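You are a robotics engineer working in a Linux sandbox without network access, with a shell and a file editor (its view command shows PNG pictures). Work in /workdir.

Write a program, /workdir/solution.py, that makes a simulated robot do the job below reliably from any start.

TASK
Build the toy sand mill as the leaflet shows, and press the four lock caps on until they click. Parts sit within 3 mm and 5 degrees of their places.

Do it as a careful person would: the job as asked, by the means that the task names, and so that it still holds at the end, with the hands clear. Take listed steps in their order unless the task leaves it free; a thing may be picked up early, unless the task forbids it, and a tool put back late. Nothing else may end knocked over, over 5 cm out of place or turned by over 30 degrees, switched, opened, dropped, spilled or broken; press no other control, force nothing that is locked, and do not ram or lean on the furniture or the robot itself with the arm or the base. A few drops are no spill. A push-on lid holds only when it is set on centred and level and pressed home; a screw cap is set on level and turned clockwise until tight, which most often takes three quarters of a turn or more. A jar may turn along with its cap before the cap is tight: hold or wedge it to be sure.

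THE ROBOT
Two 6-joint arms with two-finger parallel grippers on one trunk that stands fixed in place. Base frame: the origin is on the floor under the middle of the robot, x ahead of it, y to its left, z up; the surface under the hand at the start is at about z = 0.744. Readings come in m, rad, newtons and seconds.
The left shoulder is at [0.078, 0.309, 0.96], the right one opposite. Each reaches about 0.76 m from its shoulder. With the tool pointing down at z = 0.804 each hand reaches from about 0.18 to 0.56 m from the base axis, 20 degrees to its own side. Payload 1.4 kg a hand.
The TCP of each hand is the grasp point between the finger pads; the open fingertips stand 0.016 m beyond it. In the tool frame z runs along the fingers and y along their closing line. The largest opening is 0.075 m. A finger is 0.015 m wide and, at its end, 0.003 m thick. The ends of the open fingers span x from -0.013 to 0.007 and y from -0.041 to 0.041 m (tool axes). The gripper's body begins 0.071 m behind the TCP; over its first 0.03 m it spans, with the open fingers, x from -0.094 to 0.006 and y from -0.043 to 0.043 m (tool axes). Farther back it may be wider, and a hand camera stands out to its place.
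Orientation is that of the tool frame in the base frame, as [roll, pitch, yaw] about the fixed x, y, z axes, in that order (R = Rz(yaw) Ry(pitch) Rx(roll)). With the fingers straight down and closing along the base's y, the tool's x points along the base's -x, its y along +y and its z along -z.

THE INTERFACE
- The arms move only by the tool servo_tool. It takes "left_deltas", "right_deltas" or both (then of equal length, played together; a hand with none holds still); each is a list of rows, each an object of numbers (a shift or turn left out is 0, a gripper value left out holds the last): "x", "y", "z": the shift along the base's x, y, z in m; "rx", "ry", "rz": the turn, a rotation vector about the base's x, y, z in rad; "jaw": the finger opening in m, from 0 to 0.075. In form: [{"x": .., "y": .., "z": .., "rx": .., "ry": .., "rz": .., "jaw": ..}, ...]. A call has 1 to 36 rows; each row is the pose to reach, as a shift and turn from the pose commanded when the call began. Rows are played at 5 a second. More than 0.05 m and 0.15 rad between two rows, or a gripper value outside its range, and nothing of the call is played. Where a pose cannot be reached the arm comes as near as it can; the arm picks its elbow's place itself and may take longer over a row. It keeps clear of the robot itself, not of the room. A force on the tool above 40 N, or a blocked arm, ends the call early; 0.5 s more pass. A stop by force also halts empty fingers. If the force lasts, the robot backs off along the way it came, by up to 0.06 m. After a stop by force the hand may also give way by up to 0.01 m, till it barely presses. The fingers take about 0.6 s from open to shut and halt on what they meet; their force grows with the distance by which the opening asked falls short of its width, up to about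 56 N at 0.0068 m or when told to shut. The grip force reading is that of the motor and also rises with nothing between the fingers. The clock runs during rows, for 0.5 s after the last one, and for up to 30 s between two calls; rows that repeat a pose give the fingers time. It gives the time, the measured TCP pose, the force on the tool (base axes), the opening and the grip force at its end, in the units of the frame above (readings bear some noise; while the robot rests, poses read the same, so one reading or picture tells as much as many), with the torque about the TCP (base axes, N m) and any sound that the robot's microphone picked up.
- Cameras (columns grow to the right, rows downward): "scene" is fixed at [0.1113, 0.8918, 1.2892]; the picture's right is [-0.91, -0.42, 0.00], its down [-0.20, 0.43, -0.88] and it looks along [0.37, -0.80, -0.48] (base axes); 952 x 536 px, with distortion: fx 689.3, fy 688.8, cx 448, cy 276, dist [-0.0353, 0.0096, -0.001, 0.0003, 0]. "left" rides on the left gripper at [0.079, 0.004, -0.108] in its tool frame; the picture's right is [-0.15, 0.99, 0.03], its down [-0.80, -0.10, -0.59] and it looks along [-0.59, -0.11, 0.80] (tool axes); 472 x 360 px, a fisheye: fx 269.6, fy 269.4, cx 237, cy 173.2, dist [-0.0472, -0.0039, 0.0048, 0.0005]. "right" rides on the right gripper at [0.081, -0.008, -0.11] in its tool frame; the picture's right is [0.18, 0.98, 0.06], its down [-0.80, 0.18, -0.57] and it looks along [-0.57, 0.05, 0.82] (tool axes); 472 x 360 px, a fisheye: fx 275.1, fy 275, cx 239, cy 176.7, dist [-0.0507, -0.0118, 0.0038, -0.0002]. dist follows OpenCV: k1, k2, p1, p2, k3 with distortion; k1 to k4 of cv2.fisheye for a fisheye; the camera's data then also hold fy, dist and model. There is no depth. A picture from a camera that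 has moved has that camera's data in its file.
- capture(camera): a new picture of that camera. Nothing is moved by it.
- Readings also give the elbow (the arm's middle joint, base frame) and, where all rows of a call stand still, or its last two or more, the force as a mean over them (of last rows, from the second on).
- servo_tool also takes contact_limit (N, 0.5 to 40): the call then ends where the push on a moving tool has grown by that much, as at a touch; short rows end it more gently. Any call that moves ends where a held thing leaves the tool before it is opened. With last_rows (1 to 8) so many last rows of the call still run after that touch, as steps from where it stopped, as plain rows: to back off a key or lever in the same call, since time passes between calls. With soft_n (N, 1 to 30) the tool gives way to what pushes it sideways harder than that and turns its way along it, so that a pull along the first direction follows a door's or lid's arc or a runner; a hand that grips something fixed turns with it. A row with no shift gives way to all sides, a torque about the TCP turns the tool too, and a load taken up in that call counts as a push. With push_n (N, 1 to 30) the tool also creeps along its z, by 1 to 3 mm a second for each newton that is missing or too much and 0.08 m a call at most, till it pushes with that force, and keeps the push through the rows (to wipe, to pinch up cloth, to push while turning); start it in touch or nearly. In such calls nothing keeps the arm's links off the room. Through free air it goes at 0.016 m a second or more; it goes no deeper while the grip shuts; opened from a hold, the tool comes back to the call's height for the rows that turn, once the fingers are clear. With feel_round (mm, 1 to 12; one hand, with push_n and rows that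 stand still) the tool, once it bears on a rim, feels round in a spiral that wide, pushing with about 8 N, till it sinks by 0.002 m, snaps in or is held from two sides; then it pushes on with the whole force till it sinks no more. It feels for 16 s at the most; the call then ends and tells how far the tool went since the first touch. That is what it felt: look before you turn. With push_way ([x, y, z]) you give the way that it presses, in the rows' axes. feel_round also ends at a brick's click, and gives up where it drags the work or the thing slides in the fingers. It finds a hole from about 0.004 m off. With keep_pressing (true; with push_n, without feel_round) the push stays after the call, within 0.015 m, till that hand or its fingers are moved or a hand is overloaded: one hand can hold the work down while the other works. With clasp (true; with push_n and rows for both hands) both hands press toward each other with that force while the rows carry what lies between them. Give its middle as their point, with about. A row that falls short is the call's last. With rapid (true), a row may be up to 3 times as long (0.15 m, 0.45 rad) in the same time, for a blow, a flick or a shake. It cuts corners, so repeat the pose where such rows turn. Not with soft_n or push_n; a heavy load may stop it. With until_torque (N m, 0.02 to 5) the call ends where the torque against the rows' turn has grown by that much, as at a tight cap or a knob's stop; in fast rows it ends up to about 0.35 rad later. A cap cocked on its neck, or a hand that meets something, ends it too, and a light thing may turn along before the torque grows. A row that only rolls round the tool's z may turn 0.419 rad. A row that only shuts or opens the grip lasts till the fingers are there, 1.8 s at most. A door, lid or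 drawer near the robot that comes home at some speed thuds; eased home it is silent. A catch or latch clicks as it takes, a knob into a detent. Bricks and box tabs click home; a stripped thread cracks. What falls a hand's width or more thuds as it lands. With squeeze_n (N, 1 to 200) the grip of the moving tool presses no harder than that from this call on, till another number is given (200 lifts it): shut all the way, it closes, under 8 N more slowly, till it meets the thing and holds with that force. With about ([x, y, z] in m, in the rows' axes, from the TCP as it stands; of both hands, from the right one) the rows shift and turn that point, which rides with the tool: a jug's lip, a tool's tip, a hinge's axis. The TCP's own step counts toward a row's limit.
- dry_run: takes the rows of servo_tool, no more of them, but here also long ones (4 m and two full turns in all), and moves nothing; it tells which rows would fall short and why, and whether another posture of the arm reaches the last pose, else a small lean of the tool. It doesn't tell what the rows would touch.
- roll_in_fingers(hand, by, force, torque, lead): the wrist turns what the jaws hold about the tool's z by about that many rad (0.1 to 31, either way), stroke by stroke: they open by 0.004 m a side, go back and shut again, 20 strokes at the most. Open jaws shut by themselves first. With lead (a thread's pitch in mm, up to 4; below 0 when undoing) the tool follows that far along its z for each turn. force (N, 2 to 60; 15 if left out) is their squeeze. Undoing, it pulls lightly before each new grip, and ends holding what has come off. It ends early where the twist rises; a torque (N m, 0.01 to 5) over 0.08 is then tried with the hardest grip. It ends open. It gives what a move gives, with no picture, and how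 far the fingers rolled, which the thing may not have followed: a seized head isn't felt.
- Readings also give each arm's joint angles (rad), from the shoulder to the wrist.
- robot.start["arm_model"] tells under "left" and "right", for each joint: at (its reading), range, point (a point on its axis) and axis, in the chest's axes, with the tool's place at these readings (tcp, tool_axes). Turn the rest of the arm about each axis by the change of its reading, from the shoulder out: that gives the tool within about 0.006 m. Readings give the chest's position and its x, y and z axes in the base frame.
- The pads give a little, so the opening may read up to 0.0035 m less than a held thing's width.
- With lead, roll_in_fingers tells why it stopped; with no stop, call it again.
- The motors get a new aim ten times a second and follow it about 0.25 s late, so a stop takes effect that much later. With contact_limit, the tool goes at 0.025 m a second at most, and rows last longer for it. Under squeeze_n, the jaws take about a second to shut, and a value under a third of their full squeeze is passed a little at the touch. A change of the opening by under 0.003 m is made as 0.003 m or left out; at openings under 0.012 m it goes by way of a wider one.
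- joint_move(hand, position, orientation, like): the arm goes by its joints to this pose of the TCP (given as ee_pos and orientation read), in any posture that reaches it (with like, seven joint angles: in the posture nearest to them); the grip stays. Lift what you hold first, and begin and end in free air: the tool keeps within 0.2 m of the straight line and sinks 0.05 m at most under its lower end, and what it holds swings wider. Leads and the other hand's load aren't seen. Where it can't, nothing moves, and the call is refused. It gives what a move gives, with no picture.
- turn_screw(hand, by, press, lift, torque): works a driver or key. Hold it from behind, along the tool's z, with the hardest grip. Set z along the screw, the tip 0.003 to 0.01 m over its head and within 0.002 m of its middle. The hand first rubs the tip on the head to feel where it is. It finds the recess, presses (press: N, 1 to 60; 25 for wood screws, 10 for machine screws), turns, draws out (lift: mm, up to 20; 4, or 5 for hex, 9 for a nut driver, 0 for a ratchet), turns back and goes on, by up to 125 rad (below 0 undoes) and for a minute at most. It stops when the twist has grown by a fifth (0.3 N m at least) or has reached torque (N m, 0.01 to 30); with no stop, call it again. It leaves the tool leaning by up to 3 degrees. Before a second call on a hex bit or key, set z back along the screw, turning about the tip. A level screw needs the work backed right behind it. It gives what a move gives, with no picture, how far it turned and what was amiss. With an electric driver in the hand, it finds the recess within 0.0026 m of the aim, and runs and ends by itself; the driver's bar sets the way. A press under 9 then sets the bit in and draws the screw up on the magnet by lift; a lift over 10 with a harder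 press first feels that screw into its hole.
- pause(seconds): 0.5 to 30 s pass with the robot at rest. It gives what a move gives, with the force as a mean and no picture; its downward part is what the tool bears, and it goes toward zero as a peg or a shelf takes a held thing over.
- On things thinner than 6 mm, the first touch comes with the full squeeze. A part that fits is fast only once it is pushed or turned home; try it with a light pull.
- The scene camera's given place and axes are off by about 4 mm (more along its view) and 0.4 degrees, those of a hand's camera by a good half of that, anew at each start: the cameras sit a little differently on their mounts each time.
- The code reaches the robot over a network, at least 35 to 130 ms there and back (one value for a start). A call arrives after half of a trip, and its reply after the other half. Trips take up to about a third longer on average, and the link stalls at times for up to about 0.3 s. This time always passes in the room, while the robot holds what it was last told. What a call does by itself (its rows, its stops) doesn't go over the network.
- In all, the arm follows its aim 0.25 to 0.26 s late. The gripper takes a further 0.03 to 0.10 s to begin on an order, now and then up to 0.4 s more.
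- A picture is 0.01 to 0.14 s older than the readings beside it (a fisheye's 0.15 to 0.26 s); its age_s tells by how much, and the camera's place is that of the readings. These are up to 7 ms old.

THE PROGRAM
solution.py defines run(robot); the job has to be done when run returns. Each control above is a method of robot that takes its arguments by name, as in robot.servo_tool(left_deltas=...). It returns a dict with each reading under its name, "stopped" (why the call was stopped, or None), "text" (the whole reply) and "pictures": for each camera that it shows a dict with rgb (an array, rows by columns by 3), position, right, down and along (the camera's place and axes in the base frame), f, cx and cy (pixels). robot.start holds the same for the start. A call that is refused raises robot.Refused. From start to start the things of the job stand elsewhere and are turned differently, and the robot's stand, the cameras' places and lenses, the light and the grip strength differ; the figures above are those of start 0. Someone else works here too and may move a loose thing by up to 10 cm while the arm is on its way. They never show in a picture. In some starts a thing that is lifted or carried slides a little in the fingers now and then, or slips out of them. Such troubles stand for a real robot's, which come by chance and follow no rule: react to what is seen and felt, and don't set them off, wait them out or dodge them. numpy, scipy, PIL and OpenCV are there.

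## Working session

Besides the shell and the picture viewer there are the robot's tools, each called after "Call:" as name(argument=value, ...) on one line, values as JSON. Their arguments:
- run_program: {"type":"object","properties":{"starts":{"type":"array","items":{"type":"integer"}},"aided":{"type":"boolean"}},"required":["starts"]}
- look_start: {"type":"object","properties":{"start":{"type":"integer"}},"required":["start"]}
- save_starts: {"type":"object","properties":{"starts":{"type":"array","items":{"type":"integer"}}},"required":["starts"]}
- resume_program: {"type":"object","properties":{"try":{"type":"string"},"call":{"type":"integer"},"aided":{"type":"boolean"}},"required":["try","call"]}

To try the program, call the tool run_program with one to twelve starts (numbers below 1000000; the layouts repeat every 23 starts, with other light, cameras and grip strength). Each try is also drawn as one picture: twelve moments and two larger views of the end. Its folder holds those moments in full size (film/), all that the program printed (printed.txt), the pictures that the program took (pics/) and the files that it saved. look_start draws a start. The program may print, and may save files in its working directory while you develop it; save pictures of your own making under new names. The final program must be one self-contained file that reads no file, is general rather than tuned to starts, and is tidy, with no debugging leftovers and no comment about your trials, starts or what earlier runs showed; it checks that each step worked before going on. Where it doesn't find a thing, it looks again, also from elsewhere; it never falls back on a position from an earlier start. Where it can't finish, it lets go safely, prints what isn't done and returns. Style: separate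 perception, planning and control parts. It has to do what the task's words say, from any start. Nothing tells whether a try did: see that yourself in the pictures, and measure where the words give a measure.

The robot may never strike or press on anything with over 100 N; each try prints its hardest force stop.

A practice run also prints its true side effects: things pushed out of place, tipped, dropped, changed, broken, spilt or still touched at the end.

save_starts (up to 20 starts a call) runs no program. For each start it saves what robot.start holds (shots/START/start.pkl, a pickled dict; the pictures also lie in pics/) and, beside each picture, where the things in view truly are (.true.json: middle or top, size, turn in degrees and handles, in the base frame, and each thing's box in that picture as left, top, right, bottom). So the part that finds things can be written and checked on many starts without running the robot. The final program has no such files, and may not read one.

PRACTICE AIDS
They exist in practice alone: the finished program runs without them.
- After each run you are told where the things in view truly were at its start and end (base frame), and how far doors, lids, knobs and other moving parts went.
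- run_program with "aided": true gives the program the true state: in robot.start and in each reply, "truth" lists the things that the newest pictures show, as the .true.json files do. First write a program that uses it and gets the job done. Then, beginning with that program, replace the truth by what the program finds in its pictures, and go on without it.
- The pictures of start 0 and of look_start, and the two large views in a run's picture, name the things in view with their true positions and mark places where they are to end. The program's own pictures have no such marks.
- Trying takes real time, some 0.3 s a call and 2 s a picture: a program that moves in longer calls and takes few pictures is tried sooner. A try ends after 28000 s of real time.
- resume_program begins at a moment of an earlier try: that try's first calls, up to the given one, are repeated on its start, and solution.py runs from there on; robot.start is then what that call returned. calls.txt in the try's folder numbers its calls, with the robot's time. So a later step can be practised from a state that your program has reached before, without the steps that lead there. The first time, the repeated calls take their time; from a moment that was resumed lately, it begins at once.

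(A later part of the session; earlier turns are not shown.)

```bash
cd /workdir && sed -n 1,400p src/d_world.py
```

```text
# ======================================================================================
# Perception: one Kalman filter over the parts, the cameras and the arms' true geometry
# ======================================================================================

Posture = collections.namedtuple("Posture", "joints lag gap gripping")


class Guess:
    """A pose, with the slopes of its twist by the filter's state."""

    def __init__(self, T, slopes):
        self.T, self.slopes = T, slopes

    def __matmul__(self, other):
        if isinstance(other, Guess):
            return Guess(self.T @ other.T, self.slopes + adjoint(self.T) @ other.slopes)
        return Guess(self.T @ other, self.slopes)

    def inverse(self):
        T = inverse(self.T)
        return Guess(T, -adjoint(T) @ self.slopes)


class Node:
    """An uncertain pose: six numbers of the state shift it and turn it about a pivot."""

    def __init__(self, world, T, sigmas):
        self.world, self.index = world, world.allot(sigmas)
        self.reference, self.pivot = T, T[:3, 3]

    def reset(self, T, sigmas, pivot=None):
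        self.reference, self.pivot = T, T[:3, 3] if pivot is None else np.asarray(pivot, float)
        self.world.x[self.index] = 0
        self.world.P[self.index] = self.world.P[:, self.index] = 0
        self.loosen(sigmas)

    def loosen(self, sigmas):
        self.world.P[self.index, self.index] += np.square(sigmas)

    def guess(self):
        x = self.world.x[self.index]
        slopes = np.zeros((6, len(self.world.x)))
        slopes[:, self.index] = adjoint(pose(self.pivot + x[:3]))
        return Guess(pose(self.pivot + x[:3], rot(x[3:])) @ shifted(self.reference, -self.pivot), slopes)


class ArmModel:
    """Where the tool truly is for given joint readings: offsets, sag and backlash in the joints, a shift of the tool
    as far as the joints allow it, and a wandering rest in both."""

    TERMS = np.array([[0.025, 0.015, 0.015, 0.06, 0.05, 0.06],      # offset
                      [0.004, 0.006, 0.006, 0.006, 0.006, 0.003],   # gain
                      [0, 0.0015, 0.0015, 0.002, 0.002, 0],         # sag per N m
                      [0, 0.002, 0.002, 0.002, 0.002, 0],           # backlash taken up by weight
                      [0.002, 0.0015, 0.0015, 0.002, 0.002, 0.002]])  # backlash taken up by friction
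    WANDER = np.array([0.0013, 0.0012, 0.0015, 0.002, 0.002, 0.002, 0.0002, 0.0002, 0.0001])
    ASTRAY = np.array([0.01] * 6 + [0.007, 0.007, 0.004])
    MASSES = np.array([1.5, 1.0, 0.47, 0.4, 0.7])

    def __init__(self, world, kinematics, mount):
        self.world, self.kin = world, kinematics
        self.terms, self.wander = world.allot(self.TERMS.ravel()), world.allot(self.WANDER)
        self.shift = world.allot([0.04, 0.02, 0.02])
        self.stand = Node(world, pose(kinematics.origin), [0.003, 0.003, 0.003, 0.012, 0.015, 0])
        self.flange = Node(world, np.eye(4), [0.0015, 0.001, 0.002, 0.004, 0.004, 0])
        self.mount = Node(world, mount, [0.002] * 3 + [0.004] * 3)

    def anchor(self, q):
        """Take in that with these readings the fingertips are within some millimetres of where they are read."""
        tool, P = self.tool(q), self.world.P
        slopes = adjoint(pose(-tool.T[:3, 3]))[:3] @ tool.slopes
        P -= P @ slopes.T @ np.linalg.solve(slopes @ P @ slopes.T + 0.007 ** 2 * np.eye(3), slopes @ P)

    def drift(self, q, travel):
        """What the model doesn't explain changes as the joints travel, and is largest at full stretch."""
        kept = np.exp(-np.r_[travel, [travel[2]] * 3] / 0.12 - min(travel.max() / 0.04, 0.1))
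        size = self.WANDER * np.r_[np.ones(6), [1 + 35 * max(0.85 - q[2], 0)] * 3]
        x, P = self.world.x, self.world.P
        x[self.wander] *= kept
        P[self.wander] *= kept[:, None]
        P[:, self.wander] *= kept
        P[self.wander, self.wander] += (1 - kept ** 2) * size ** 2

    def weight_torques(self, q):
        _, points, axes = self.kin.chain(q)
        centres = np.vstack([(points[1:5] + points[2:]) / 2, points[5] + 0.08 * axes[5]])
        moments = np.array([self.MASSES[max(j - 1, 0):] @ (centres[max(j - 1, 0):] - points[j]) for j in range(6)])
        return 9.81 * (moments[:, 0] * axes[:, 1] - moments[:, 1] * axes[:, 0])

    def corrected(self, q, lag):
        """The true joint angles, and their slopes by the state."""
        torques, J = self.weight_torques(q), self.kin.jacobian(q)
        features = np.r_[np.ones(6), q - [0, 0.4, 1.4, 1, 0, 0], torques - [0, 6, 5, 0, 0, 0],
                         np.tanh(torques / [1, 0.3, 0.3, 0.08, 0.08, 1]), lag]
        slopes = np.zeros((6, len(self.world.x)))
        slopes[:, self.terms], slopes[:, self.wander[:6]] = np.tile(np.eye(6), len(self.TERMS)) * features, np.eye(6)
        slopes[:, self.shift] = np.linalg.solve(J.T @ J + 0.028 ** 2 * np.eye(6), J[:3].T)
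        return q + slopes @ self.world.x, slopes

    def footing(self):
        return self.stand.guess() @ pose(-self.kin.origin)

    def tool(self, q, lag=np.zeros(6)):
        q, slopes = self.corrected(q, lag)
        T, points, axes = self.kin.chain(q)
        slopes = np.vstack([np.cross(points, axes).T, axes.T]) @ slopes
        slopes[:3, self.wander[6:]] = np.eye(3)
        return self.footing() @ Guess(shifted(T, self.world.x[self.wander[6:]]), slopes) @ self.flange.guess()

    def true_joints(self, T):
        """The true joint angles for one tool pose or a stack of them."""
        return self.kin.inverse(inverse(self.footing().T) @ T @ inverse(self.flange.guess().T))

    def slack(self, T):
        """Distance from the joints' limits, which hold for the readings too, at a tool pose or a stack of them."""
        read = self.true_joints(pose(-self.world.x[self.shift]) @ T) - self.world.x[self.terms[:6]]
        return np.minimum(self.kin.slack(self.true_joints(T)), self.kin.slack(read))

    def joints_for(self, T, lag=np.zeros(6)):
        """Joint readings for a true tool pose, or for the nearest one that the arm reaches."""
        q = self.kin.nearest(T)
        for _ in range(3):
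            q = self.kin.nearest(moved(T, difference(self.kin.forward(q), self.tool(q, lag).T)))
        return q


class Part:
    """A part of the kit. Its holder is None on the table, a hand's name, or the part that it sits on.
    Its mishaps are the tool poses at which handling it went wrong."""

    def __init__(self, kind, node):
        self.kind, self.node, self.shape = kind, node, SHAPES[kind]
        self.holder, self.known, self.built = None, False, kind == "base"
        self.mishaps, self.votes = {hand: [] for hand in HANDS}, 0

    def play(self):
        """How far it may have moved unnoticed."""
        if self.holder in HANDS:
            return np.array([0.0015, 0.0005, 0.0015, 0.02, 0.04, 0.02])
        if self.holder is None:
            lean = 0.04 if self.kind in WHEELS else 0.002
            return np.array([0.002, 0.002, 0.0001, lean, lean, 0.03])
        return np.array([0.0006, 0.0006, 0.001, 0.012, 0.3 if self.kind in WHEELS else 0.012, 0.012])


class Silhouette:
    """A grid of a picture's rays around a part, each with how much its colour speaks for or against the part."""

    def __init__(self, world, picture, part, margin, count):
        camera, things = world.view(picture)
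        others = [body for thing, body in zip(things, world.bodies(things)) if thing[0] is not part]
        self.kind, self.eye, self.scale = part.kind, inverse(camera), world.scale
        centre = apply(self.eye @ world.where(part), part.shape.centre * world.scale)
        steps = np.linspace(-1, 1, count) * (part.shape.radius + margin)
        rays = unit(apply(pose(centre, turning(EZ, centre)), box(steps, steps, [0])))
        pixels = picture.project(rays)
        gain = likeness(chroma(picture.sample(pixels[None])[0]), PAINT[part.kind], picture.table) - 0.5
        which, depth = first_hits(others, rays)
        explained = np.array([PAINT.get(body[0]) == PAINT[part.kind] for body in others] + [False])[which]
        self.rays, self.depth = rays, np.where(picture.inside(pixels), depth, 0)
        self.gain = np.where(explained, np.minimum(gain, 0), gain)

    def gains(self, T):
        """Those of the rays on which the part would show at this pose."""
        return self.gain[first_hits([(self.kind, self.eye @ T, self.scale)], self.rays)[1] < self.depth]


class World:
    SIZE = 220
    BLUR = {"yellow": 0.3, "orange": 0.25, "dark": 0.5}

    def __init__(self, start):
        self.x, self.P, self.used = np.zeros(self.SIZE), np.zeros((self.SIZE, self.SIZE)), 0
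        self.table = Node(self, pose([0, 0, 0.742]), [0, 0, 0.008, 0, 0, 0])
        self.size_index = self.allot([0.025])[0]
        self.swell = dict(zip(("scene",) + HANDS, self.allot([0.15] * 3)))
        self.x[list(self.swell.values())] = -0.18
        stated = {name: Picture(name, data, {}).stated for name, data in start["pictures"].items()}
        self.scene_camera = Node(self, stated["scene"], [0.005] * 3 + [0.008] * 3)
        self.arms = {h: ArmModel(self, Kinematics(h, start), inverse(read_pose(start, h)) @ stated[h]) for h in HANDS}
        self.parts = [Part(kind, Node(self, np.eye(4), [0] * 6)) for kind, count in KIT.items() for _ in range(count)]
        self.base, self.hopper, self.sieve = (part for part in self.parts if part.kind in ("base", "hopper", "sieve"))
        for arm in self.arms.values():
            arm.anchor(arm.kin.joints(start))
        self.postures, self.tints, self.first_doubt = {}, {name: [] for name in stated}, self.P.copy()

    def allot(self, sigmas):
        index = np.arange(self.used, self.used + len(sigmas))
        self.P[index, index] = np.square(sigmas)
        self.used += len(sigmas)
        return index

    @property
    def scale(self):
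        return 1 + self.x[self.size_index]

    @property
    def table_height(self):
        return self.table.guess().T[2, 3]

    def known(self):
        return [part for part in self.parts if part.known and (part.holder is not self.base or self.base.known)]

    def held(self, hand):
        return next((part for part in self.known() if part.holder == hand), None)

    def frame(self, holder, cache=None):
        cache = {} if cache is None else cache
        if holder not in cache:
            if holder is None:
                cache[holder] = self.table.guess()
            elif holder in HANDS:
                cache[holder] = self.arms[holder].tool(*self.postures[holder][:2])
            else:
                cache[holder] = self.frame(holder.holder, cache) @ holder.node.guess()
        return cache[holder]

    def where(self, thing):
        """Pose of a part or of a hand's tool."""
        return self.frame(thing).T

    def scene(self):
        return [(part, self.where(part)) for part in self.known()]

    def attach(self, part, holder, T, doubt=1.0, pivot=None):
        """From now on the part rides on this holder, at about this pose in the room."""
        local = inverse(self.where(holder)) @ T
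        part.holder, part.known, part.votes = holder, True, 0
        part.node.reset(local, part.play() * doubt, pivot)

    def lay(self, part, T, doubt=2.0):
        """Take the part to rest on the table, turned like this pose."""
        lowest = apply(T, part.shape.corners * self.scale)[:, 2].min()
        free = 8 if part.kind in WHEELS or T[2, 2] < 0.95 else 1
        self.attach(part, None, shifted(T, EZ * (self.table_height - lowest)),
                    np.array([doubt, doubt, free, min(free, 3), min(free, 3), doubt]))

    def lose(self, part):
        """The part is somewhere on the table, likely near the spot under its last place."""
        self.lay(part, pose(self.where(part)[:3, 3]))
        part.known = False

    def advance(self, postures):
        """Take in new readings."""
        for hand, posture in postures.items():
            self.arms[hand].drift(posture.joints, np.abs(posture.joints - self.postures.get(hand, posture).joints))
        self.postures = dict(postures)

    def view(self, picture):
        """The camera's pose, and each body's owner, kind and pose in the camera."""
        cache = {}
        if picture.name == "scene":
            camera = self.scene_camera.guess()
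        else:
            camera = self.frame(picture.name, cache) @ self.arms[picture.name].mount.guess()
        eye = camera.inverse()
        things = [(part, part.kind, eye @ self.frame(part, cache)) for part in self.known()]
        for hand, posture in self.postures.items():
            tool = eye @ self.frame(hand, cache)
            things += [(hand, "finger+", tool @ pose(EY * posture.gap / 2)),
                       (hand, "finger-", tool @ pose(-EY * posture.gap / 2)), (None, "palm", tool)]
            if hand != picture.name:
                points = self.arms[hand].kin.chain(posture.joints)[1]
                things.append((None, "bracket", tool))
                for kind, a, b in zip(("link", "link", "wrist"), points[1:], points[2:]):
                    things.append((None, kind, eye @ pose(a, turning(EZ, b - a))))
        return camera.T, things + [(None, "beam", eye)]

    def bodies(self, things):
        return [(kind, guess.T, self.scale if kind in KIT else 1.0) for _, kind, guess in things]

    def learn_table(self, picture):
        """Each camera's idea of the table's colour comes from around the base."""
        tint = picture.table_tint(self.where(self.base)[:3, 3]) if self.base.known else None
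        tints = self.tints[picture.name]
        if tint is not None:
            tints.append(tint)
        picture.table = np.median(tints or [USUAL_TABLE], 0)

    def observe(self, picture, watched=()):
        """Fit the state to a picture. Where most of a hand's picture doesn't match, the arm's model is doubted first."""
        self.advance(picture.postures)
        picture.camera = self.view(picture)[0]
        self.learn_table(picture)
        x, P = self.x.copy(), self.P
        fitted = self.fit(picture, [])
        if picture.name in HANDS and landmarks(picture)[0] < 0.45:
            x, P = self.realigned(picture, x, P)
            self.x, self.P = x.copy(), P
            fitted = self.fit(picture, [])
        self.seek_odd_parts(picture, watched, x, P, fitted)
        if self.sieve_is_nested():
            self.match_sieve(picture)

    def realigned(self, picture, x, P):
        """This state with the hand's camera set free and moved, if that makes several things match; else as it is."""
        wander = self.arms[picture.name].wander
        self.x, self.P = x.copy(), P.copy()
        self.P[wander, wander] += ArmModel.ASTRAY ** 2
        for _ in range(2):
            self.fit(picture, [])
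        share, count = landmarks(picture)
        if share < 0.65 or count < 2:
            return x, P
        x[wander] = self.x[wander]
        return x, self.P

    def seek_odd_parts(self, picture, watched, x, P, fitted):
        """Parts that don't match a fit from this state are sought in widening circles, and then left out.
        Whether a part has moved in a hand is for that hand's camera to tell."""
        afar = [part for part in self.parts if part.holder in HANDS and part.holder != picture.name]
        (posterior, misfits), strikes, ignored = fitted, collections.Counter(), []
        for _ in range(4):
            odd = [part for part, misfit in misfits.items() if part not in ignored
                   and (misfit > 22 or ((part in watched or strikes[part]) and shown([picture], part) is False))]
            if not odd:
                break
            strikes.update({part: 3 if part in afar else 1 for part in odd})
            self.x, self.P = x.copy(), P.copy()
            for part, count in strikes.items():
                part.node.loosen(part.play() * (0, 1, 3.5, 0)[count])
            ignored = [part for part in strikes if strikes[part] == 3]
            posterior, misfits = self.fit(picture, ignored)
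        self.P = posterior
        for part in ignored:
            picture.matches[part] = (picture.matches.get(part, (0,))[0] * (part not in afar), 0.0)

    def fit(self, picture, ignored):
        """An iterated filter update on the edges. Gives the new covariance and each part's misfit."""
        prior, limit = self.x.copy(), None
        posterior, misfits = self.P, {}
        for _ in range(9):
            things = self.view(picture)[1]
            bodies = self.bodies(things)
            outline = self.telling_edges(picture, things)
            if not len(outline.body):
                break
            reach = self.reach(picture, outline, things)
            if limit is None:
                limit = min(reach.max(), 18.0)
                sure = np.percentile(np.append(reach[outline.body < len(self.known())], 50), 20)
                if sure > 14:
                    outline.common_shift(picture, bodies, min(1.5 * sure, 50))
            reach = np.clip(reach, 2.5, max(limit, 2.5))
            outline.seek(picture, bodies, reach)
            for again in range(2):
                things = self.view(picture)[1] if again else things
                H, g, misfits = self.normal_equations(picture, outline, things, reach, ignored)
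                posterior = np.linalg.solve(np.eye(self.SIZE) + self.P @ H, self.P)
                self.x = prior - posterior @ (g + H @ (prior - self.x))
            if limit <= 2.5:
                break
            limit /= 1.7
        picture.camera = self.view(picture)[0]
        return (posterior + posterior.T) / 2, misfits

    def sieve_is_nested(self):
        """Whether the sieve is in or just over the mill's hopper, where its edges are mixed up with the rim's."""
        return ({self.sieve, self.hopper} <= set(self.known()) and self.hopper.holder is self.base
                and np.linalg.norm((self.where(self.sieve) - self.where(self.hopper))[:3, 3]) < (HOPPER_HEIGHT + 10) * MM)

    def match_sieve(self, picture):
        """In the hopper the sieve is matched by its silhouette. Once it is let go, the hands' pictures vote on how
        it rests."""
        sieve, silhouette = self.sieve, Silhouette(self, picture, self.sieve, 0.006, 100)
        if sieve.holder is self.base and picture.name in HANDS:
            rests = [self.where(self.hopper) @ pose(T[:3, 3] * self.scale, T[:3, :3]) for T in SIEVE_RESTS]
            votes = sieve.votes + np.array([silhouette.gains(T).sum() for T in rests])
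            self.attach(sieve, self.base, rests[votes.argmax()])
            sieve.votes = votes
            dbg("      votes", votes[7:].max() - votes[:7].max())  # dev
        gains = silhouette.gains(self.where(sieve))
        picture.matches[sieve] = len(gains) // 30, min(2 * (gains > 0).sum() / max(len(gains), 1), 1.0)

    def telling_edges(self, picture, things):
        """The outlines of the parts and of the camera's own empty fingers, but for those that mislead: inside the
        filled hopper, on the sieve's knob in the fingers' shade, and on its glossy disc when seen edge on."""
        nested = self.sieve_is_nested()
        outline = Outline(picture, self.bodies(things), [
            index for index, (owner, kind, _) in enumerate(things)
            if kind in KIT or (owner == picture.name and not self.postures[owner].gripping)])
        for index, (owner, _, guess) in enumerate(things):
            others, radius, height = outline.body != index, np.hypot(*outline.local.T[:2]), outline.local[:, 2]
            if owner is self.sieve:
                glare = abs(unit(inverse(guess.T)[:3, 3])[2]) < (0.1 if picture.name in HANDS else 0.4)
                outline.keep(others | ~(nested | np.where(height > 0.003, owner.holder in HANDS, glare)))
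            elif owner is self.hopper and nested:
                outline.keep(others | (radius > (HOPPER_RADIUS - 1) * MM) | (height < 2 * SPOUT_HEIGHT * MM))
        return outline

    def reach(self, picture, outline, things):
        """How far from each outline point its edge may lie, in pixels."""
        reach = np.zeros(len(outline.body))
        across = (picture.rays(outline.pixel + outline.normal) - unit(outline.point)) * picture.focal[0] ** 2
        across /= np.linalg.norm(outline.point, axis=1, keepdims=True)
        slopes = np.c_[across, np.cross(outline.point, across)]
        for index in np.unique(outline.body):
            own, twist = outline.body == index, things[index][2].slopes
```

```bash
cd /workdir && sed -n 400,731p src/d_world.py
```

```text
            own, twist = outline.body == index, things[index][2].slopes
            variance = ((slopes[own] @ (twist @ self.P @ twist.T)) * slopes[own]).sum(1)
            reach[own] = 2.5 + 2.5 * np.sqrt(np.abs(variance))
        return reach

    def normal_equations(self, picture, outline, things, reach, ignored):
        H, g, misfits = np.zeros_like(self.P), np.zeros_like(self.x), {}
        swell = self.swell[picture.name]
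        picture.matches = {}
        for index in np.unique(outline.body):
            owner, kind, guess = things[index]
            is_part = kind in KIT
            residual, slopes, weight, matched = outline.equations(index, guess.T, self.scale if is_part else 1.0,
                                                                  self.x[swell], reach[outline.body == index] / 4)
            share = matched.mean()
            h, pull = slopes.T * weight @ slopes, slopes.T @ (weight * residual)
            damping = np.linalg.inv(np.eye(8) + h @ self.shared_error(picture, kind, guess.T))
            h, pull = damping @ h, damping @ pull
            chain = np.vstack([guess.slopes, np.zeros((2, self.SIZE))])
            chain[6, self.size_index] = chain[7, swell] = is_part
            trusted = share > 0.4 and len(residual) >= 6 and owner not in ignored
            if is_part:
                own = chain[:, owner.node.index] * owner.play()
                misfits[owner] = trusted * (pull @ own) @ np.linalg.solve(own.T @ h @ own + np.eye(6), pull @ own)
                picture.matches[owner] = (len(residual), share)
            if trusted:
                H += chain.T @ h @ chain
                g += chain.T @ pull
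        return H, g, misfits

    def shared_error(self, picture, kind, T):
        """Covariance of the error that all edges of one body have in common."""
        shape = SHAPES[kind]
        centre = apply(T, shape.centre)
        pixels = self.BLUR.get(PAINT.get(kind, "dark"), 0.15)
        shift = math.hypot(pixels * np.linalg.norm(centre) / picture.focal[0], 0.00007)
        about = np.eye(8)
        about[:6, :6] = adjoint(pose(centre))
        return about * np.square([shift] * 3 + [shift / shape.radius] * 3 + [0.001, pixels]) @ about.T

    def replay(self, pictures):
        """Estimate everything anew from these pictures, beginning at the present best guess."""
        now = self.postures
        self.P = self.first_doubt * 0.1
        for part in self.known():
            self.lay(part, self.where(part))
        for picture in pictures:
            self.observe(picture)
        self.advance(now)
        return self


# ======================================================================================
# Perception: finding parts on the table
# ======================================================================================

class Finder:
    """Looks for parts that aren't known yet in pictures whose cameras' poses are."""

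    def __init__(self, world, pictures):
        self.world, self.pictures = world, pictures
        self.likes, self.robot_bodies = [], []
        now = world.postures
        for picture in pictures:
            world.postures = picture.postures
            robot = [body for body in world.bodies(world.view(picture)[1]) if body[0] not in KIT]
            self.robot_bodies.append(robot)
            self.likes.append(self.colour_maps(picture, robot))
        world.postures = now

    @staticmethod
    def colour_maps(picture, robot):
        """At half size: how much each pixel looks like each paint, and how much like none."""
        size = (picture.width // 2, picture.height // 2)
        rgb = cv2.resize(picture.rgb, size, interpolation=cv2.INTER_AREA).astype(np.float32)
        pixels = np.stack(np.meshgrid(np.arange(1.5, picture.width, 4), np.arange(1.5, picture.height, 4)), -1)
        hidden = (first_hits(robot, picture.rays(pixels.reshape(-1, 2)))[0] >= 0).reshape(pixels.shape[:2])
        clear = cv2.resize((picture.inside(pixels, 0) & ~hidden).astype(np.float32), size) > 0.9
        colours = chroma(rgb)
        maps = {paint: likeness(colours, paint, picture.table) for paint in COLOURS}
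        maps["none"] = (1 - np.max(list(maps.values()), axis=0)) * clear
        maps["white"] = likeness(colours, "white", picture.table) * np.clip((rgb.min(2) - 60) / 30, 0, 1) * clear
        maps["table"] = maps["none"] * (np.linalg.norm(colours - picture.table, axis=-1) < 0.085) * (rgb.max(2) > 55)
        return {name: (255 * value).astype(np.uint8) for name, value in maps.items()}

    def votes(self, points, names):
        """For points in the room, the sums of some colour maps over the pictures."""
        total = np.zeros((len(names), len(points)))
        for picture, maps in zip(self.pictures, self.likes):
            pixels = picture.locate(points)
            seen = np.flatnonzero(picture.inside(pixels, 1))
            u, v = ((pixels[seen] + 0.5) / 2).astype(int).T
            total[:, seen] += np.array([maps[name][v, u] for name in names]) / 255
        return total

    def support(self, points, paint):
        """From -1.5 to 1: whether the pictures agree that there is something of this paint at the points."""
        own, bare = self.votes(points, (paint, "none"))
        bare = np.maximum(bare - own, 0) if paint == "white" else bare
        return (own - 1.5 * bare) / (own + bare + 0.7)

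    def bare_table(self, spots):
        """Whether the pictures show the table top at these spots (x, y)."""
        table, bare = self.votes(level(spots, self.world.table_height), ("table", "none"))
        return table > 0.6 * bare + 0.2

    def table_top(self):
        """Spots (x, y), each with how far it lies within what looks like table top, and how far within the area
        that the parts span, where there surely is table."""
        x, y = np.meshgrid(np.arange(0.17, 0.8, 0.015), np.arange(-0.8, 0.8, 0.015))
        spots = np.c_[x.ravel(), y.ravel()]
        top = self.bare_table(spots)
        for height in (0.005, 0.04):
            top |= self.taken(level(spots, self.world.table_height + height), 0.02)
        inland = ndimage.distance_transform_edt(ndimage.binary_closing(top.reshape(x.shape), np.ones((3, 3)))) * 0.015
        sides = ConvexHull(np.vstack([apply(T, part.shape.corners)[:, :2] for part, T in self.world.scene()])).equations
        within = -(spots @ sides[:, :2].T + sides[:, 2]).max(1).reshape(x.shape)
        return np.dstack([x, y, inland - 0.015, within])[::2, ::2].reshape(-1, 4)

    def hot_spots(self, kind, height):
        """Separate places on the table where something of this kind's paint shows at this height."""
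        x, y = np.meshgrid(np.arange(0.1, 0.92, 0.008), np.arange(-0.95, 0.95, 0.008))
        spots = level(np.c_[x.ravel(), y.ravel()], height)
        support = self.support(spots, PAINT[kind]).reshape(x.shape)
        support = ndimage.uniform_filter(support, {"base": 13, "deck": 9, "hopper": 4, "sieve": 3}.get(kind, 1)).ravel()
        spots, support = spots[support > -0.6], support[support > -0.6]
        support[self.taken(spots, 0.004) | (self.votes(spots, [PAINT[kind]])[0] < 0.3)] = -9
        radius = SHAPES[kind].radius
        around = self.bare_table((spots[:, None, :2] + circle(radius + 0.012, 12)).reshape(-1, 2))
        doubt = np.maximum(0.65 - around.reshape(-1, 12).mean(1), 0)
        if kind == "deck":
            doubt += np.maximum(self.support(spots + 0.09 * EZ, "white") + 0.3, 0)
        support -= doubt
        for _ in range(5):
            if support.max(initial=-9) < -0.8:
                return
            best = support.argmax()
            support[np.linalg.norm(spots - spots[best], axis=1) < max(0.8 * radius, 0.018)] = -9
            yield spots[best] * [1, 1, 0], doubt[best]

    def candidates(self, kind, lean, count):
        """The most promising poses of a part that rests with this lean."""
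        world, shape = self.world, SHAPES[kind]
        rest = pose(turn=rot(EX * lean))
        rest = shifted(rest, -apply(rest, shape.centre * world.scale))
        rest[2, 3] += world.table_height - apply(rest, shape.corners * world.scale)[:, 2].min()
        probes = apply(rest, shape.spread(28, 0.002) * world.scale)
        core = shape.spread(200, 0.002)
        core = apply(rest, core[np.linalg.norm(core - shape.centre, axis=1).argmin()] * world.scale)
        upright = abs(math.sin(lean)) < 0.01
        yaws = [0.0] if kind in ROUND and upright else np.radians(np.arange(0, 180 if upright else 360, 12))
        turned = np.array([probes @ rot(EZ * yaw).T for yaw in yaws])
        grid = level(np.array(list(itertools.product(range(-2, 3), repeat=2))), 0)
        scored = []
        for spot, doubt in self.hot_spots(kind, core[2]):
            spots = np.tile(spot, (len(yaws), 1))
            for step in np.array([0.3, 0.15, 0.06]) * min(shape.radius, 0.055):
                points = spots[:, None, None] + step * grid[:, None] + turned[:, None]
                score = self.support(points.reshape(-1, 3), PAINT[kind]).reshape(points.shape[:3]).mean(2)
                spots = spots + step * grid[(score - 0.001 * (grid ** 2).sum(1)).argmax(1)]
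            score = score.max(1)
            peaks = np.flatnonzero(score >= ndimage.maximum_filter1d(score, 5, mode="wrap"))
            peaks = peaks[np.argsort(-score[peaks])[:2]]
            scored += [(score[i] - doubt, spots[i], yaws[i]) for i in peaks
                       if score[i] > -0.4 and self.taken(spots[i] + turned[i], 0.0).mean() < 0.2]
        return [pose(spot, rot(EZ * yaw)) @ rest for _, spot, yaw in sorted(scored, key=lambda s: -s[0])[:count]]

    def taken(self, points, margin):
        return clearances(self.world, self.world.known(), points, margin + 0.001) < margin

    def refine(self, kind, T):
        """Slide and turn a pose onto the edges. Gives the pose, the share of matched edges and their number."""
        world = self.world
        centre = apply(T, SHAPES[kind].centre)
        others = [(part.kind, world.where(part)) for part in world.known()]
        views = []
        for picture, robot in zip(self.pictures, self.robot_bodies):
            eye = inverse(picture.camera)
            bodies = [(k, eye @ other, world.scale) for k, other in others] + robot
            if picture.inside(picture.locate(centre[None]))[0]:
                count = len(Outline(picture, [(kind, eye @ T, world.scale)] + bodies, [0]).body)
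                views.append((count, picture, eye, bodies))
        views = sorted((v for v in views if v[0] >= 8), key=lambda v: -v[0])[:4]
        shares, matched = [0.0], 0.0
        for reach in (9.0, 5.0, 3.0, 3.0) if views else ():
            H, g, shares, matched = np.diag([1e3, 1e3, 5.0]), np.zeros(3), [], 0.0
            for _, picture, eye, bodies in views:
                bodies = [(kind, eye @ T, world.scale)] + bodies
                outline = Outline(picture, bodies, [0])
                outline.seek(picture, bodies, reach)
                residual, slopes, weight, good = outline.equations(0, eye @ T, world.scale, -0.18, reach / 3.6)
                slopes = slopes[:, :6] @ adjoint(eye @ pose(T[:3, 3]))[:, [0, 1, 5]]
                shares.append(good.sum() / max(len(good), 1))
                matched += good.sum()
                H += slopes.T * weight @ slopes
                g += slopes.T @ (weight * residual)
            if np.mean(shares) < 0.3:
                break
            step = -np.linalg.solve(H, g)
            T = moved(T, np.array([step[0], step[1], 0, 0, 0, step[2]]))
        return T, float(np.mean(sorted(shares)[len(shares) // 3:])), matched

    def best_pose(self, part, lean):
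        """The share of matched edges and the pose that fits best for a part that rests with this lean."""
        def best_of(candidates, best, enough):
            for T in candidates:
                if best[0] > enough:
                    break
                T, share, matched = self.refine(part.kind, T)
                inside = self.taken(apply(T, part.shape.spread(28, 0.002) * self.world.scale), -0.001).mean()
                if matched >= 18 and inside < 0.05 and share > best[0]:
                    best = share, T
            return best

        last = [T for T in [self.world.where(part)] if abs(lean_of(part.kind, T) - lean) < 0.1]
        share, T = best_of(self.candidates(part.kind, lean, 5) + last, (0.4, None), 0.9)
        if T is not None and (part.kind not in ROUND or abs(T[2, 2]) < 0.99):
            centre = apply(T, part.shape.centre * self.world.scale)
            yaws = np.radians(np.arange(22.5, 180 if T[2, 2] > 0.99 else 360, 22.5))
            turned = (pose(centre, rot(EZ * yaw)) @ shifted(T, -centre) for yaw in yaws)
            share, T = best_of(turned, (share, T), 1.0 if part.kind == "deck" else 0.9)
        return share, T

    def find(self, part, leans, least):
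        """A part's pose, turned as near to its last one as its symmetry allows, or None."""
        share, T = max((self.best_pose(part, lean) for lean in leans), key=lambda found: found[0])
        if share <= least:
            return None
        return min(T @ symmetries(part.kind), key=lambda twin: apart(twin, self.world.where(part)))


def find_base(world, pictures):
    """Make the base known from the one picture that shows it best, and give that picture."""
    x, P, now = world.x.copy(), world.P.copy(), world.postures
    best = (45, None, None)
    for picture in pictures:
        for T in Finder(world, [picture]).candidates("base", 0.0, 2):
            world.lay(world.base, T, 6.0)
            world.observe(picture)
            count, share = picture.matches.get(world.base, (0, 0.0))
            if share > 0.8 and abs(world.scale - 1) < 0.08:
                best = max(best, (count * share ** 3, picture, T), key=lambda b: b[0])
            world.x, world.P, world.postures, world.base.known = x.copy(), P.copy(), now, False
            picture.camera, world.tints[picture.name] = picture.stated, []
        if best[0] > 90:
            break
    if best[1] is not None:
        world.lay(world.base, best[2], 6.0)
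    return best[1]


def make_map(world, pictures):
    """Calibrate the cameras on the base, then find the other parts and calibrate on them too."""
    now = world.postures
    if not world.base.known:
        seed = find_base(world, pictures)
        if seed is None:
            return
        centre = world.where(world.base)[None, :3, 3]
        off_centre = lambda p: (p is not seed) * np.linalg.norm((p.locate(centre)[0] - p.middle) / p.focal + [0, 0.25])
        for picture in sorted(pictures, key=off_centre):
            x, P = world.x.copy(), world.P.copy()
            world.observe(picture)
            count, share = picture.matches.get(world.base, (0, 0.0))
            if count < 25 or share < 0.7:
                world.x, world.P = x, P
                picture.matches = {}
    for least in (0.7, 0.66, 0.62, 0.62):
        for picture in pictures:
            world.advance(picture.postures)
            if len(picture.matches) < 3:
                picture.camera = world.view(picture)[0]
        finder = Finder(world, pictures)
        for part in world.parts:
            T = None if part.known else finder.find(part, [0.0], least)
            if T is not None:
                world.lay(part, T)
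        world.replay(sorted(pictures, key=lambda p: p.name != "scene"))
        if len(world.known()) == len(world.parts):
            break
    world.advance(now)


def regain(world, part, pictures):
    """Move a part's believed pose to where, some way around, its silhouette covers its colour best."""
    rng, local, holder = np.random.default_rng(0), part.node.guess().T, world.where(part.holder)
    centre = apply(local, part.shape.centre * world.scale)
    silhouettes = [Silhouette(world, picture, part, 0.02, 36) for picture in pictures]

    def varied(step):
        step = step * part.play()
        return holder @ pose(centre + step[:3], rot(step[3:])) @ shifted(local, -centre)

    def loss(step):
        return 0.01 * step @ step - sum(silhouette.gains(varied(step)).sum() for silhouette in silhouettes)

    steps = rng.normal(0, 9, (80, 6))
    for _ in range(12):
        best = np.array(sorted(steps, key=loss)[:12])
        steps = np.vstack([best[:3], rng.multivariate_normal(best.mean(0), 1.4 * np.cov(best.T) + 0.1 * np.eye(6), 45)])
    world.attach(part, part.holder, varied(steps[0]), 1.5)


def track(world, pictures, parts):
    """Follow parts through pictures of one moment. Gives those that are neither where they were nor near there."""
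    def observe():
        for picture in pictures:
            world.observe(picture, parts)

    observe()
    for part in sorted(parts, key=lambda part: part is not world.base):
        if shown(pictures, part) is False:
            dbg("      regain", part.kind)  # dev
            before = world.x.copy(), world.P.copy(), part.node.reference, part.node.pivot
            regain(world, part, pictures)
            observe()
            if not shown(pictures, part):
                world.x, world.P, part.node.reference, part.node.pivot = before
                yield part


def clearances(world, parts, points, far):
    """Each point's distance from the nearest of these parts, up to a limit."""
    nearest, scale = np.full(len(points), float(far)), world.scale
    for part in parts:
        T = world.where(part)
        middle = apply(T, part.shape.centre * scale)
        near = np.flatnonzero(((points - middle) ** 2).sum(1) < (part.shape.radius * scale + far) ** 2)
        if len(near):
            distance = part.shape.distance(apply(inverse(T), points[near]) / scale) * scale
            nearest[near] = np.minimum(nearest[near], distance)
    return nearest
```

```bash
cd /workdir && cat src/g_task.py src/h_run.py
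```

```text
# ======================================================================================
# The job: looking around
# ======================================================================================

class Scout:
    """Takes the cameras where they are needed, with one arm over the table at a time."""

    # Azimuth toward the robot's middle, reach, tilt and height of the tool.
    SURVEY = ((0.1, 0.26, 0.1, 0.24), (0.75, 0.28, 0.15, 0.24), (0.65, 0.42, 0.6, 0.24), (0.1, 0.4, 0.6, 0.24),
              (-0.5, 0.38, 0.5, 0.24))
    SEARCH = [(azimuth, reach, tilt, 0.29) for azimuth in (-1.0, -0.45, 0.1, 0.65, 1.1)
              for reach, tilt in ((0.22, 0.2), (0.44, 0.65))][:-1]
    PARKED = (-1.8, 0.185, 0.25, 0.3)

    def __init__(self, rig):
        self.rig, self.world = rig, rig.world
        self.parked, self.absences = set(), collections.Counter()

    def lookout(self, hand, azimuth, reach, tilt, height):
        yaw = rot(EZ * azimuth * (-1 if hand == "left" else 1))
        position = self.rig.arms[hand].kin.origin * [1, 1, 0] + yaw @ [reach, 0, self.world.table_height + height]
        return pose(position, yaw @ rot(EY * (math.pi - tilt)))

    def go(self, hand, lookout):
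        arm = self.rig.arms[hand]
        arm.travel_to(arm.kin.inverse(self.lookout(hand, *lookout)), WIDEST)

    def park(self, hand):
        if hand not in self.parked:
            self.go(hand, self.PARKED)
            self.parked.add(hand)

    def take_arm(self, hand):
        self.park(HANDS[hand == "left"])
        self.parked.discard(hand)
        return self.rig.arms[hand]

    def snap_from(self, hand, lookout):
        self.take_arm(hand)
        self.go(hand, lookout)
        return self.rig.snap(hand)

    def near_views(self, spot, distance):
        """A hand's picture of a spot and one of the scene; then the same from another side."""
        for hand, T in viewpoints(self.world, spot, distance, self.parked):
            self.take_arm(hand).travel(T, WIDEST)
            yield [self.rig.snap(hand), self.rig.snap("scene")]

    def survey(self):
        """Map the parts and calibrate the arms. Gives the spots of the table top."""
        world, rig = self.world, self.rig
        pictures = list(rig.first_pictures)
        for lookouts in (self.SURVEY, self.SEARCH):
            pictures += [self.snap_from(hand, lookout) for hand in HANDS for lookout in lookouts]
            self.park(HANDS[-1])
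            pictures.insert(0, rig.snap("scene"))
            make_map(world, pictures)
            for picture in pictures: dbg_picture(rig, picture, [])  # dev
            dbg("missing", [p.kind for p in world.parts if not p.known], "scale %.4f" % world.scale)  # dev
            if world.base.known:
                return Finder(world, pictures).table_top()
        raise Setback("the mill base isn't to be seen")

    def watch(self, cameras, parts):
        """Update the world from new pictures, and make sure that these parts are there."""
        pictures = [self.rig.snap(camera) for camera in cameras]
        lost = next(track(self.world, pictures, parts), None)
        for picture in pictures: dbg_picture(self.rig, picture, parts)  # dev
        for part, (count, share) in pictures[0].matches.items():
            if part.holder is None and not part.built and count >= 20:
                self.absences[part] = (self.absences[part] + 1) * (share < 0.15)
                part.known = self.absences[part] < 2
                if not part.known: dbg("   ABSENT", part.kind)  # dev
        if lost is not None:
            lost.known = False
            raise Setback(f"the {NAMES[lost.kind]} isn't where it was")

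    def review(self, parts):
        """Look from two sides at where these parts were last. Gives those that aren't there."""
        world, verdicts = self.world, {part: [None if part.known else False] for part in parts}
        watched = [part for part in parts if part is world.base or not part.known]
        for part in watched:
            part.known = True
        spots = np.array([world.where(part)[:3, 3] for part in parts])
        for pictures in self.near_views((spots.mean(0) + spots[spots[:, 2].argmax()]) / 2 + 0.01 * EZ, 0.15):
            list(track(world, pictures, watched))
            for picture in pictures: dbg_picture(self.rig, picture, parts)  # dev
            for part in parts:
                verdicts[part].append(shown(pictures, part))
        return [part for part in parts if False in verdicts[part] and True not in verdicts[part]]

    def examine(self, part, spot, pictures):
        """Look for a part near a spot on the table, on whichever side it lies. Adds to the pictures."""
        near = [picture for pair in self.near_views(np.r_[spot[:2], self.world.table_height], 0.13) for picture in pair]
        for picture in near:
            self.world.observe(picture)
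        pictures += near
        T = Finder(self.world, near[:3] or pictures).find(part, LEANS[part.kind], 0.62)
        if T is not None:
            self.world.lay(part, T)
            for picture in near:
                self.world.observe(picture, [part])
        for picture in near: dbg_picture(self.rig, picture, [part])  # dev
        dbg("   examined", part.kind, spot * 1000, part.known, self.world.where(part)[:3, 3] * 1000, round(self.world.where(part)[2, 2], 2))  # dev

    def search(self, part):
        """Look for a lost part from ever more places, beginning where it last was."""
        world, pictures = self.world, [self.rig.snap("scene")]
        world.observe(pictures[0])
        examined = [world.where(part)[:3, 3]]

        def detour(hand, lookout):
            aim = apply(self.lookout(hand, *lookout), [-0.05, 0, 0.3])
            return np.linalg.norm((aim - examined[0])[:2]) + 0.15 * (hand in self.parked)

        self.examine(part, examined[0], pictures)
        lookouts, self.absences[part] = list(itertools.product(HANDS, self.SEARCH)), 0
        while lookouts:
            T = world.where(part) if part.known else Finder(world, pictures).find(part, LEANS[part.kind], 0.55)
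            if T is not None and np.linalg.norm((examined - T[:3, 3])[:, :2], axis=1).min() > 0.08 and len(examined) < 5:
                part.known = False
                examined.append(T[:3, 3])
                self.examine(part, T[:3, 3], pictures)
            if part.known:
                return
            lookouts.sort(key=lambda choice: -detour(*choice))
            pictures.append(self.snap_from(*lookouts.pop()))
            world.observe(pictures[-1])
            dbg_picture(self.rig, pictures[-1], [])  # dev


# ======================================================================================
# The job: handling one part
# ======================================================================================

class Handler:
    """Picks up, slides, sets down and fits parts, and checks each of these."""

    EMPTY_GAP, DRAG_FORCE, LEE = 0.0004, 5.0, 0.0006
    DITHER = np.array([(0, 0, 0), (0, 0, 0), (0, 1, 0), (0, -1, 0), (1, 0, 0), (-1, 0, 0)]) * 0.0012
    FORCES = {"cap": (6, 14, 22, 30, 36), "short": (5, 10), "tall": (5, 10), "deck": (4, 8), "big": (3,), "small": (3,)}
    PADS = 0.01 * EZ

    def __init__(self, rig, scout):
        self.rig, self.world, self.scout = rig, rig.world, scout
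        self.low_arm, self.picked_at = None, None

    def reach_for(self, arm, part, hold):
        """Bring the fingers to a hold, guided by the hand's camera."""
        target = lambda lift: self.world.where(part) @ shifted(hold.T, lift * hold.way)
        planned = target(0)
        arm.travel(target(0.045), hold.opening(PICK_SLACK))
        self.scout.watch([arm.hand], [part])
        if apart(target(0), planned) > 0.008:
            raise Setback(f"the {NAMES[part.kind]} has moved")
        self.low_arm = arm
        arm.glide(target(0.002))
        self.scout.watch([arm.hand], [part])
        dbg("   seen", arm.miss(target(0), self.PADS) * 1000)  # dev
        if np.linalg.norm(arm.miss(target(0), self.PADS)[:3]) > 0.012:
            raise Setback(f"the fingers don't get to the {NAMES[part.kind]}")
        arm.settle(target(0), self.PADS, np.array([1, 1, 1.3, 0.04, 0.04, 0.03]), 0.0016)

    def grasp(self, arm, part, hold):
        self.picked_at = arm.tool
        arm.grip()
        dbg("   gap %.1f of %.1f" % (arm.gap * 1000, hold.width * 1000))  # dev
        if arm.gap < self.EMPTY_GAP or abs(arm.gap + PAD_GIVE - hold.width) > 0.004:
            part.known = False
            raise Setback(f"the fingers missed the {NAMES[part.kind]}")

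    def pick(self, arm, part, hold):
        self.reach_for(arm, part, hold)
        aimed = self.world.where(part) @ hold.T
        self.grasp(arm, part, hold)
        across = arm.tool[:3, 1]
        centred = shifted(aimed, across * (across @ (arm.tool - aimed)[:3, 3]))
        self.world.attach(part, arm.hand, centred @ inverse(hold.seated), pivot=self.PADS)
        self.rise(0.03)
        before = part.node.guess().T  # dev
        self.scout.watch([arm.hand, "scene"], [part])
        dbg("   in hand", difference(part.node.guess().T, before) * 1000, "gap %.1f" % (arm.gap * 1000))  # dev
        if apart(inverse(part.node.guess().T), hold.seated) > 0.009:
            raise Setback(f"the {NAMES[part.kind]} has shifted in the fingers")

    def slide(self, arm, part, hold, goal):
        """Move a part over the table, gripped or hooked."""
        world = self.world
        self.reach_for(arm, part, hold)
        if hold.width:
            self.grasp(arm, part, hold)
        in_hand = inverse(arm.tool) @ world.where(part)
        arm.glide(goal @ inverse(in_hand), 0.004, free=False, force=0 if hold.width else self.DRAG_FORCE)
        world.lay(part, pose((arm.tool @ in_hand)[:3, 3], goal[:3, :3]), 4.0)
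        if hold.width:
            arm.open(hold.opening(RELEASE_SLACK))
        self.rise()
        self.scout.watch([arm.hand, "scene"], [part])
        dbg("   slid", difference(world.where(part), goal) * 1000)  # dev

    def lower_and_open(self, arm, T):
        if np.linalg.norm((T - arm.tool)[:3, 3]) > 0.01:
            arm.travel(shifted(T, 0.025 * EZ))
            self.low_arm = arm
            arm.glide(T, 0.005, free=False)
        self.low_arm = arm
        arm.open(arm.gap + PAD_GIVE + RELEASE_SLACK)

    def set_down(self, arm, part, goal):
        """A part that is let go leaning tips by itself, and has to be found anew."""
        world = self.world
        self.lower_and_open(arm, shifted(goal @ inverse(part.node.guess().T), -0.001 * EZ))
        world.lay(part, pose(world.where(part)[:3, 3], goal[:3, :3]))
        part.known = lean_of(part.kind, goal) < 0.05
        self.rise()
        if part.known:
            self.scout.watch([arm.hand], [part])

    def fit(self, arm, part, seat, turn):
        """Put the held part into its seat and let go. Tells whether it went in."""
        world = self.world
        watched = [part, world.base] + [below.part for below, _ in seat.anchors]
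        watch = lambda: self.scout.watch([arm.hand, "scene"], watched)
        target = lambda offset: seat.actual(world) @ pose(offset) @ turn @ inverse(part.node.guess().T)
        arm.travel(target((seat.entry + 0.025) * EZ))
        planned = target(0 * EZ)
        for dither in self.DITHER:
            watch()
            if apart(target(0 * EZ), planned) > 0.008:
                raise Setback(f"the {NAMES[part.kind]} or its seat has shifted")
            self.low_arm = arm
            aim = dither + self.lee(arm, part) @ seat.actual(world)[:3, :3]
            arm.glide(target(aim + (seat.entry + 0.004) * EZ))
            self.line_up(arm, part, lambda: target(aim + (seat.entry + 0.003) * EZ), watch)
            if (self.push_in(arm, part, seat, target(aim)) if part.kind in self.FORCES else
                    self.ease_in(arm, part, seat, target, aim, watch)):
                break
            arm.glide(shifted(arm.tool, 0.018 * EZ), free=False)
            self.shake(watched)
        else:
            return False
        T = world.where(part)
        if part.kind == "cap":
            seat.fill(part)
            T = seat.actual(world)
        world.attach(part, world.base, T, 2.0)
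        self.shake(watched)
        arm.open(arm.gap + PAD_GIVE + RELEASE_SLACK)
        self.rise()
        watch()
        dbg("   RESULT", difference(world.where(part), seat.nominal(world) @ turn) * 1000, np.array(seat.offset(world, part)) * [1000, 1000, 57.3]); dbg_truth(self, part)  # dev
        return True

    def lee(self, arm, part):
        """A part that lands on a pin is pushed the way that the arm yields, so it's aimed a little to the other side."""
        return -self.LEE * (part.kind in PINNED) * unit(arm.yielding(part.node.guess().T[:3, 3]) * [1, 1, 0])

    @staticmethod
    def gauge(part, height):
        """The held part's place on the tool, and how much its misses along and about each axis matter."""
        return part.node.guess().T[:3, 3], np.array([1, 1, height, 0.03, 0.03, 0.005 if part.kind in ROUND else 0.04])

    def line_up(self, arm, part, target, watch, free=True):
        """Correct the held part's pose until the cameras agree that it's right."""
        focus, weights = self.gauge(part, 0.3 if free else 0.5)
        for _ in range(4):
            arm.settle(target(), focus, weights, 0.0009, free)
            watch()
            dbg("   seen", arm.miss(target(), focus) * 1000)  # dev
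            miss = np.linalg.norm(arm.miss(target(), focus) * weights)
            if miss < 0.0012:
                break
        if miss > 0.005:
            raise Setback(f"the {NAMES[part.kind]} doesn't get to its seat")

    def push_in(self, arm, part, seat, home):
        """Lower the part and press. Tells whether it went home: a cap must click."""
        (focus, weights), clicks = self.gauge(part, 0.3), self.rig.clicks
        arm.nudge(home, focus, weights, free=False)
        dbg("   in", arm.miss(home, focus) * 1000, arm.force)  # dev
        height = lambda: -arm.miss(home, focus)[2]
        clicked = lambda: part.kind == "cap" and self.rig.clicks > clicks
        for force in self.FORCES[part.kind]:
            astray = np.linalg.norm(arm.miss(home, focus)[:2]) > 0.004
            if clicked() or astray or (force > 6 and height() > seat.entry - 0.003):
                return clicked()
            arm.press(force, focus, np.clip(height(), 0, 0.004))
            dbg("   push", force, arm.miss(home, focus) * 1000, arm.force)  # dev
            if part.kind != "cap" and height() < 0.002:
                break
        return clicked() if part.kind == "cap" else height() < 0.0035

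    def ease_in(self, arm, part, seat, target, aim, watch):
        """Lower a part that has play in its seat, and centre it just before it bears. Tells whether it is down."""
        focus, weights = self.gauge(part, 0.3)
        height = lambda: -arm.miss(target(aim), focus)[2]
        arm.nudge(target(aim + 0.001 * EZ), focus, weights, free=False)
        dbg("   in", arm.miss(target(aim), focus) * 1000, arm.force)  # dev
        if height() < 0.7 * seat.entry:
            self.line_up(arm, part, lambda: target(seat.centring(self.world) + 0.001 * EZ), watch, free=False)
        return height() < 0.003

    @staticmethod
    def shake(parts):
        """Parts that have touched each other may have moved a little."""
        for part in set(parts):
            part.node.loosen(part.play() * (0.25 if part.holder is None else 0.5))

    def rise(self, height=0.04):
        """Lift the hand that is down at the work, if there is one."""
        arm, self.low_arm = self.low_arm, None
        if arm is not None:
            arm.glide(shifted(arm.tool, height * EZ), free=False)

    def put_back(self):
        """Let go of what a hand holds, at the place that it was taken from."""
        for hand, arm in self.rig.arms.items():
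            if arm.gripping:
                self.lower_and_open(arm, self.picked_at if arm.gap > self.EMPTY_GAP else arm.tool)
            for part in self.world.parts:
                if part.holder == hand:
                    self.world.lose(part)
        self.rise()

    def recover(self, seat):
        """After a setback: get clear of the work, and keep only a grip that is known to be good."""
        world = self.world
        for part in [part for part in world.parts if part.holder in HANDS]:
            arm = self.rig.arms[part.holder]
            if arm.gripping and arm.gap > self.EMPTY_GAP:
                self.rise()
                if part.known:
                    return
            elif part.kind == seat.kind and np.linalg.norm((seat.actual(world) - world.where(part))[:2, 3]) < 0.02:
                world.attach(part, world.base, seat.actual(world), 3.0)
                part.known = False
        self.put_back()


# ======================================================================================
# The job: building the mill
# ======================================================================================

class Builder:
    """Works through the leaflet, one checked move at a time."""

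    MOST_ROUNDS, MOST_SETBACKS = 110, 10

    def __init__(self, robot):
        self.rig = Rig(robot)
        self.world, self.scout = self.rig.world, Scout(self.rig)
        self.handler, self.seats = Handler(self.rig, self.scout), leaflet(self.world.base)
        self.foreman, self.regrip, self.inspected = None, False, False
        self.setbacks, self.vain_searches = collections.Counter(), collections.Counter()

    def open_seat(self):
        return next((seat for seat in self.seats if seat.part is None), None)

    def mill(self):
        return [part for part in self.world.parts if self.world.base in (part, part.holder)]

    def attempt(self, action, *arguments):
        try:
            action(*arguments)
            return True
        except (Setback, self.rig.robot.Refused) as setback:
            print("Setback:", setback)
            dbg("SETBACK", setback)  # dev
            return False

    def build(self):
        for _ in range(self.MOST_ROUNDS):
            seat = self.open_seat()
            if self.inspected or self.setbacks[seat] >= self.MOST_SETBACKS:
                return
            self.setbacks[seat] += not self.attempt(self.work_toward, seat)

    def work_toward(self, seat):
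        """Do the one thing that is due to get this seat filled, or with none left, to be sure of the mill."""
        self.handler.recover(seat)
        dbg_checkpoint(self)  # dev
        if self.foreman is None:
            self.foreman = Foreman(self.world, self.seats, self.scout.survey())
        elif seat is None or not all(part.known for part in self.mill()):
            self.inspect()
        elif self.missing(seat):
            self.search(self.missing(seat)[0])
        else:
            move, self.regrip = self.foreman.next_move(seat, self.regrip), False
            if move is None:
                self.handler.put_back()
                self.doubt(seat.kind)
                raise Setback(f"no way is seen to fit a {NAMES[seat.kind]}")
            dbg_move(self, move)  # dev
            try:
                self.carry_out(move, seat)
            except Setback:
                move.part.mishaps[move.hand].append(self.world.where(move.hand))
                raise

    def missing(self, seat):
        """Lost parts that are worth a search now: once when they get lost, and again when their turn comes."""
        busy = any(self.world.held(hand) for hand in HANDS)
        return [part for part in self.world.parts
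                if not (part.known or busy) and self.vain_searches[part] < 1 + (part.kind == seat.kind)]

    def search(self, part):
        self.scout.search(part)
        self.vain_searches[part] = 0 if part.known else self.vain_searches[part] + 1

    def doubt(self, kind):
        """Have the loose parts of this kind looked at again."""
        for part in self.world.known():
            part.known = part.built or part.kind != kind

    def carry_out(self, move, seat):
        handler, part, turn = self.handler, move.part, inverse(seat.actual(self.world)) @ move.goal
        arm = self.scout.take_arm(move.hand)
        if move.action == "slide":
            handler.slide(arm, part, move.hold, move.goal)
            return
        if part.holder != move.hand:
            handler.pick(arm, part, move.hold)
        if move.action == "relay":
            handler.set_down(arm, part, move.goal)
        elif not handler.fit(arm, part, seat, turn):
            self.regrip = True
            raise Setback(f"the {NAMES[part.kind]} doesn't go in")
        elif seat.holds(self.world, part):
            seat.fill(part)
        elif not part.built:
            part.known = False
            raise Setback(f"the {NAMES[part.kind]} doesn't seem to sit right")

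    def inspect(self):
        """Look the mill over. A part is taken to be gone only if nothing holds it down."""
        world = self.world
        self.handler.put_back()
        gone = self.scout.review(self.mill())
        dbg("   INSPECT gone", [p.kind for p in gone], [(s.kind, np.array(s.offset(world, s.part)) * [1000, 1000, 57.3]) for s in self.seats if s.part])  # dev
        if world.base in gone:
            world.base.known = False
            self.scout.search(world.base)
            raise Setback("the mill base has moved")
        due = self.open_seat()
        for seat in reversed(self.seats):
            held_down = seat.kind == "cap" or any(other.part and other.spot[2] > seat.spot[2] for other in self.seats)
            if seat.part and not held_down and (seat.part in gone or not seat.holds(world, seat.part)):
                seat.part.built, seat.part = False, None
        for part in [part for part in self.mill() if not part.built]:
            if part in gone:
                world.lose(part)
            elif due is self.open_seat() and due.kind == part.kind != "cap" and due.holds(world, part):
                due.fill(part)
        self.inspected = self.open_seat() is None

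    def finish(self):
        """Let go, take the hands clear, and tell how things stand."""
        def clear_away():
            self.handler.recover(self.open_seat())
            self.handler.put_back()
            for hand in HANDS:
                self.scout.park(hand)

        any(self.attempt(clear_away) for _ in range(3))
        undone = [NAMES[seat.kind] for seat in self.seats if seat.part is None]
        doubtful = [NAMES[seat.kind] for seat in self.seats
                    if seat.part and seat.kind not in PINNED and not seat.holds(self.world, seat.part)]
        print("Not fitted: " + ", ".join(undone) if undone else "The sand mill is built, and all four caps clicked.")
        if doubtful:
            print("May not sit exactly in place: " + ", ".join(doubtful))
        dbg("NOT DONE" if undone else "DONE", undone, doubtful)  # dev


def run(robot):
    builder = Builder(robot)
    builder.build()
    builder.finish()
```

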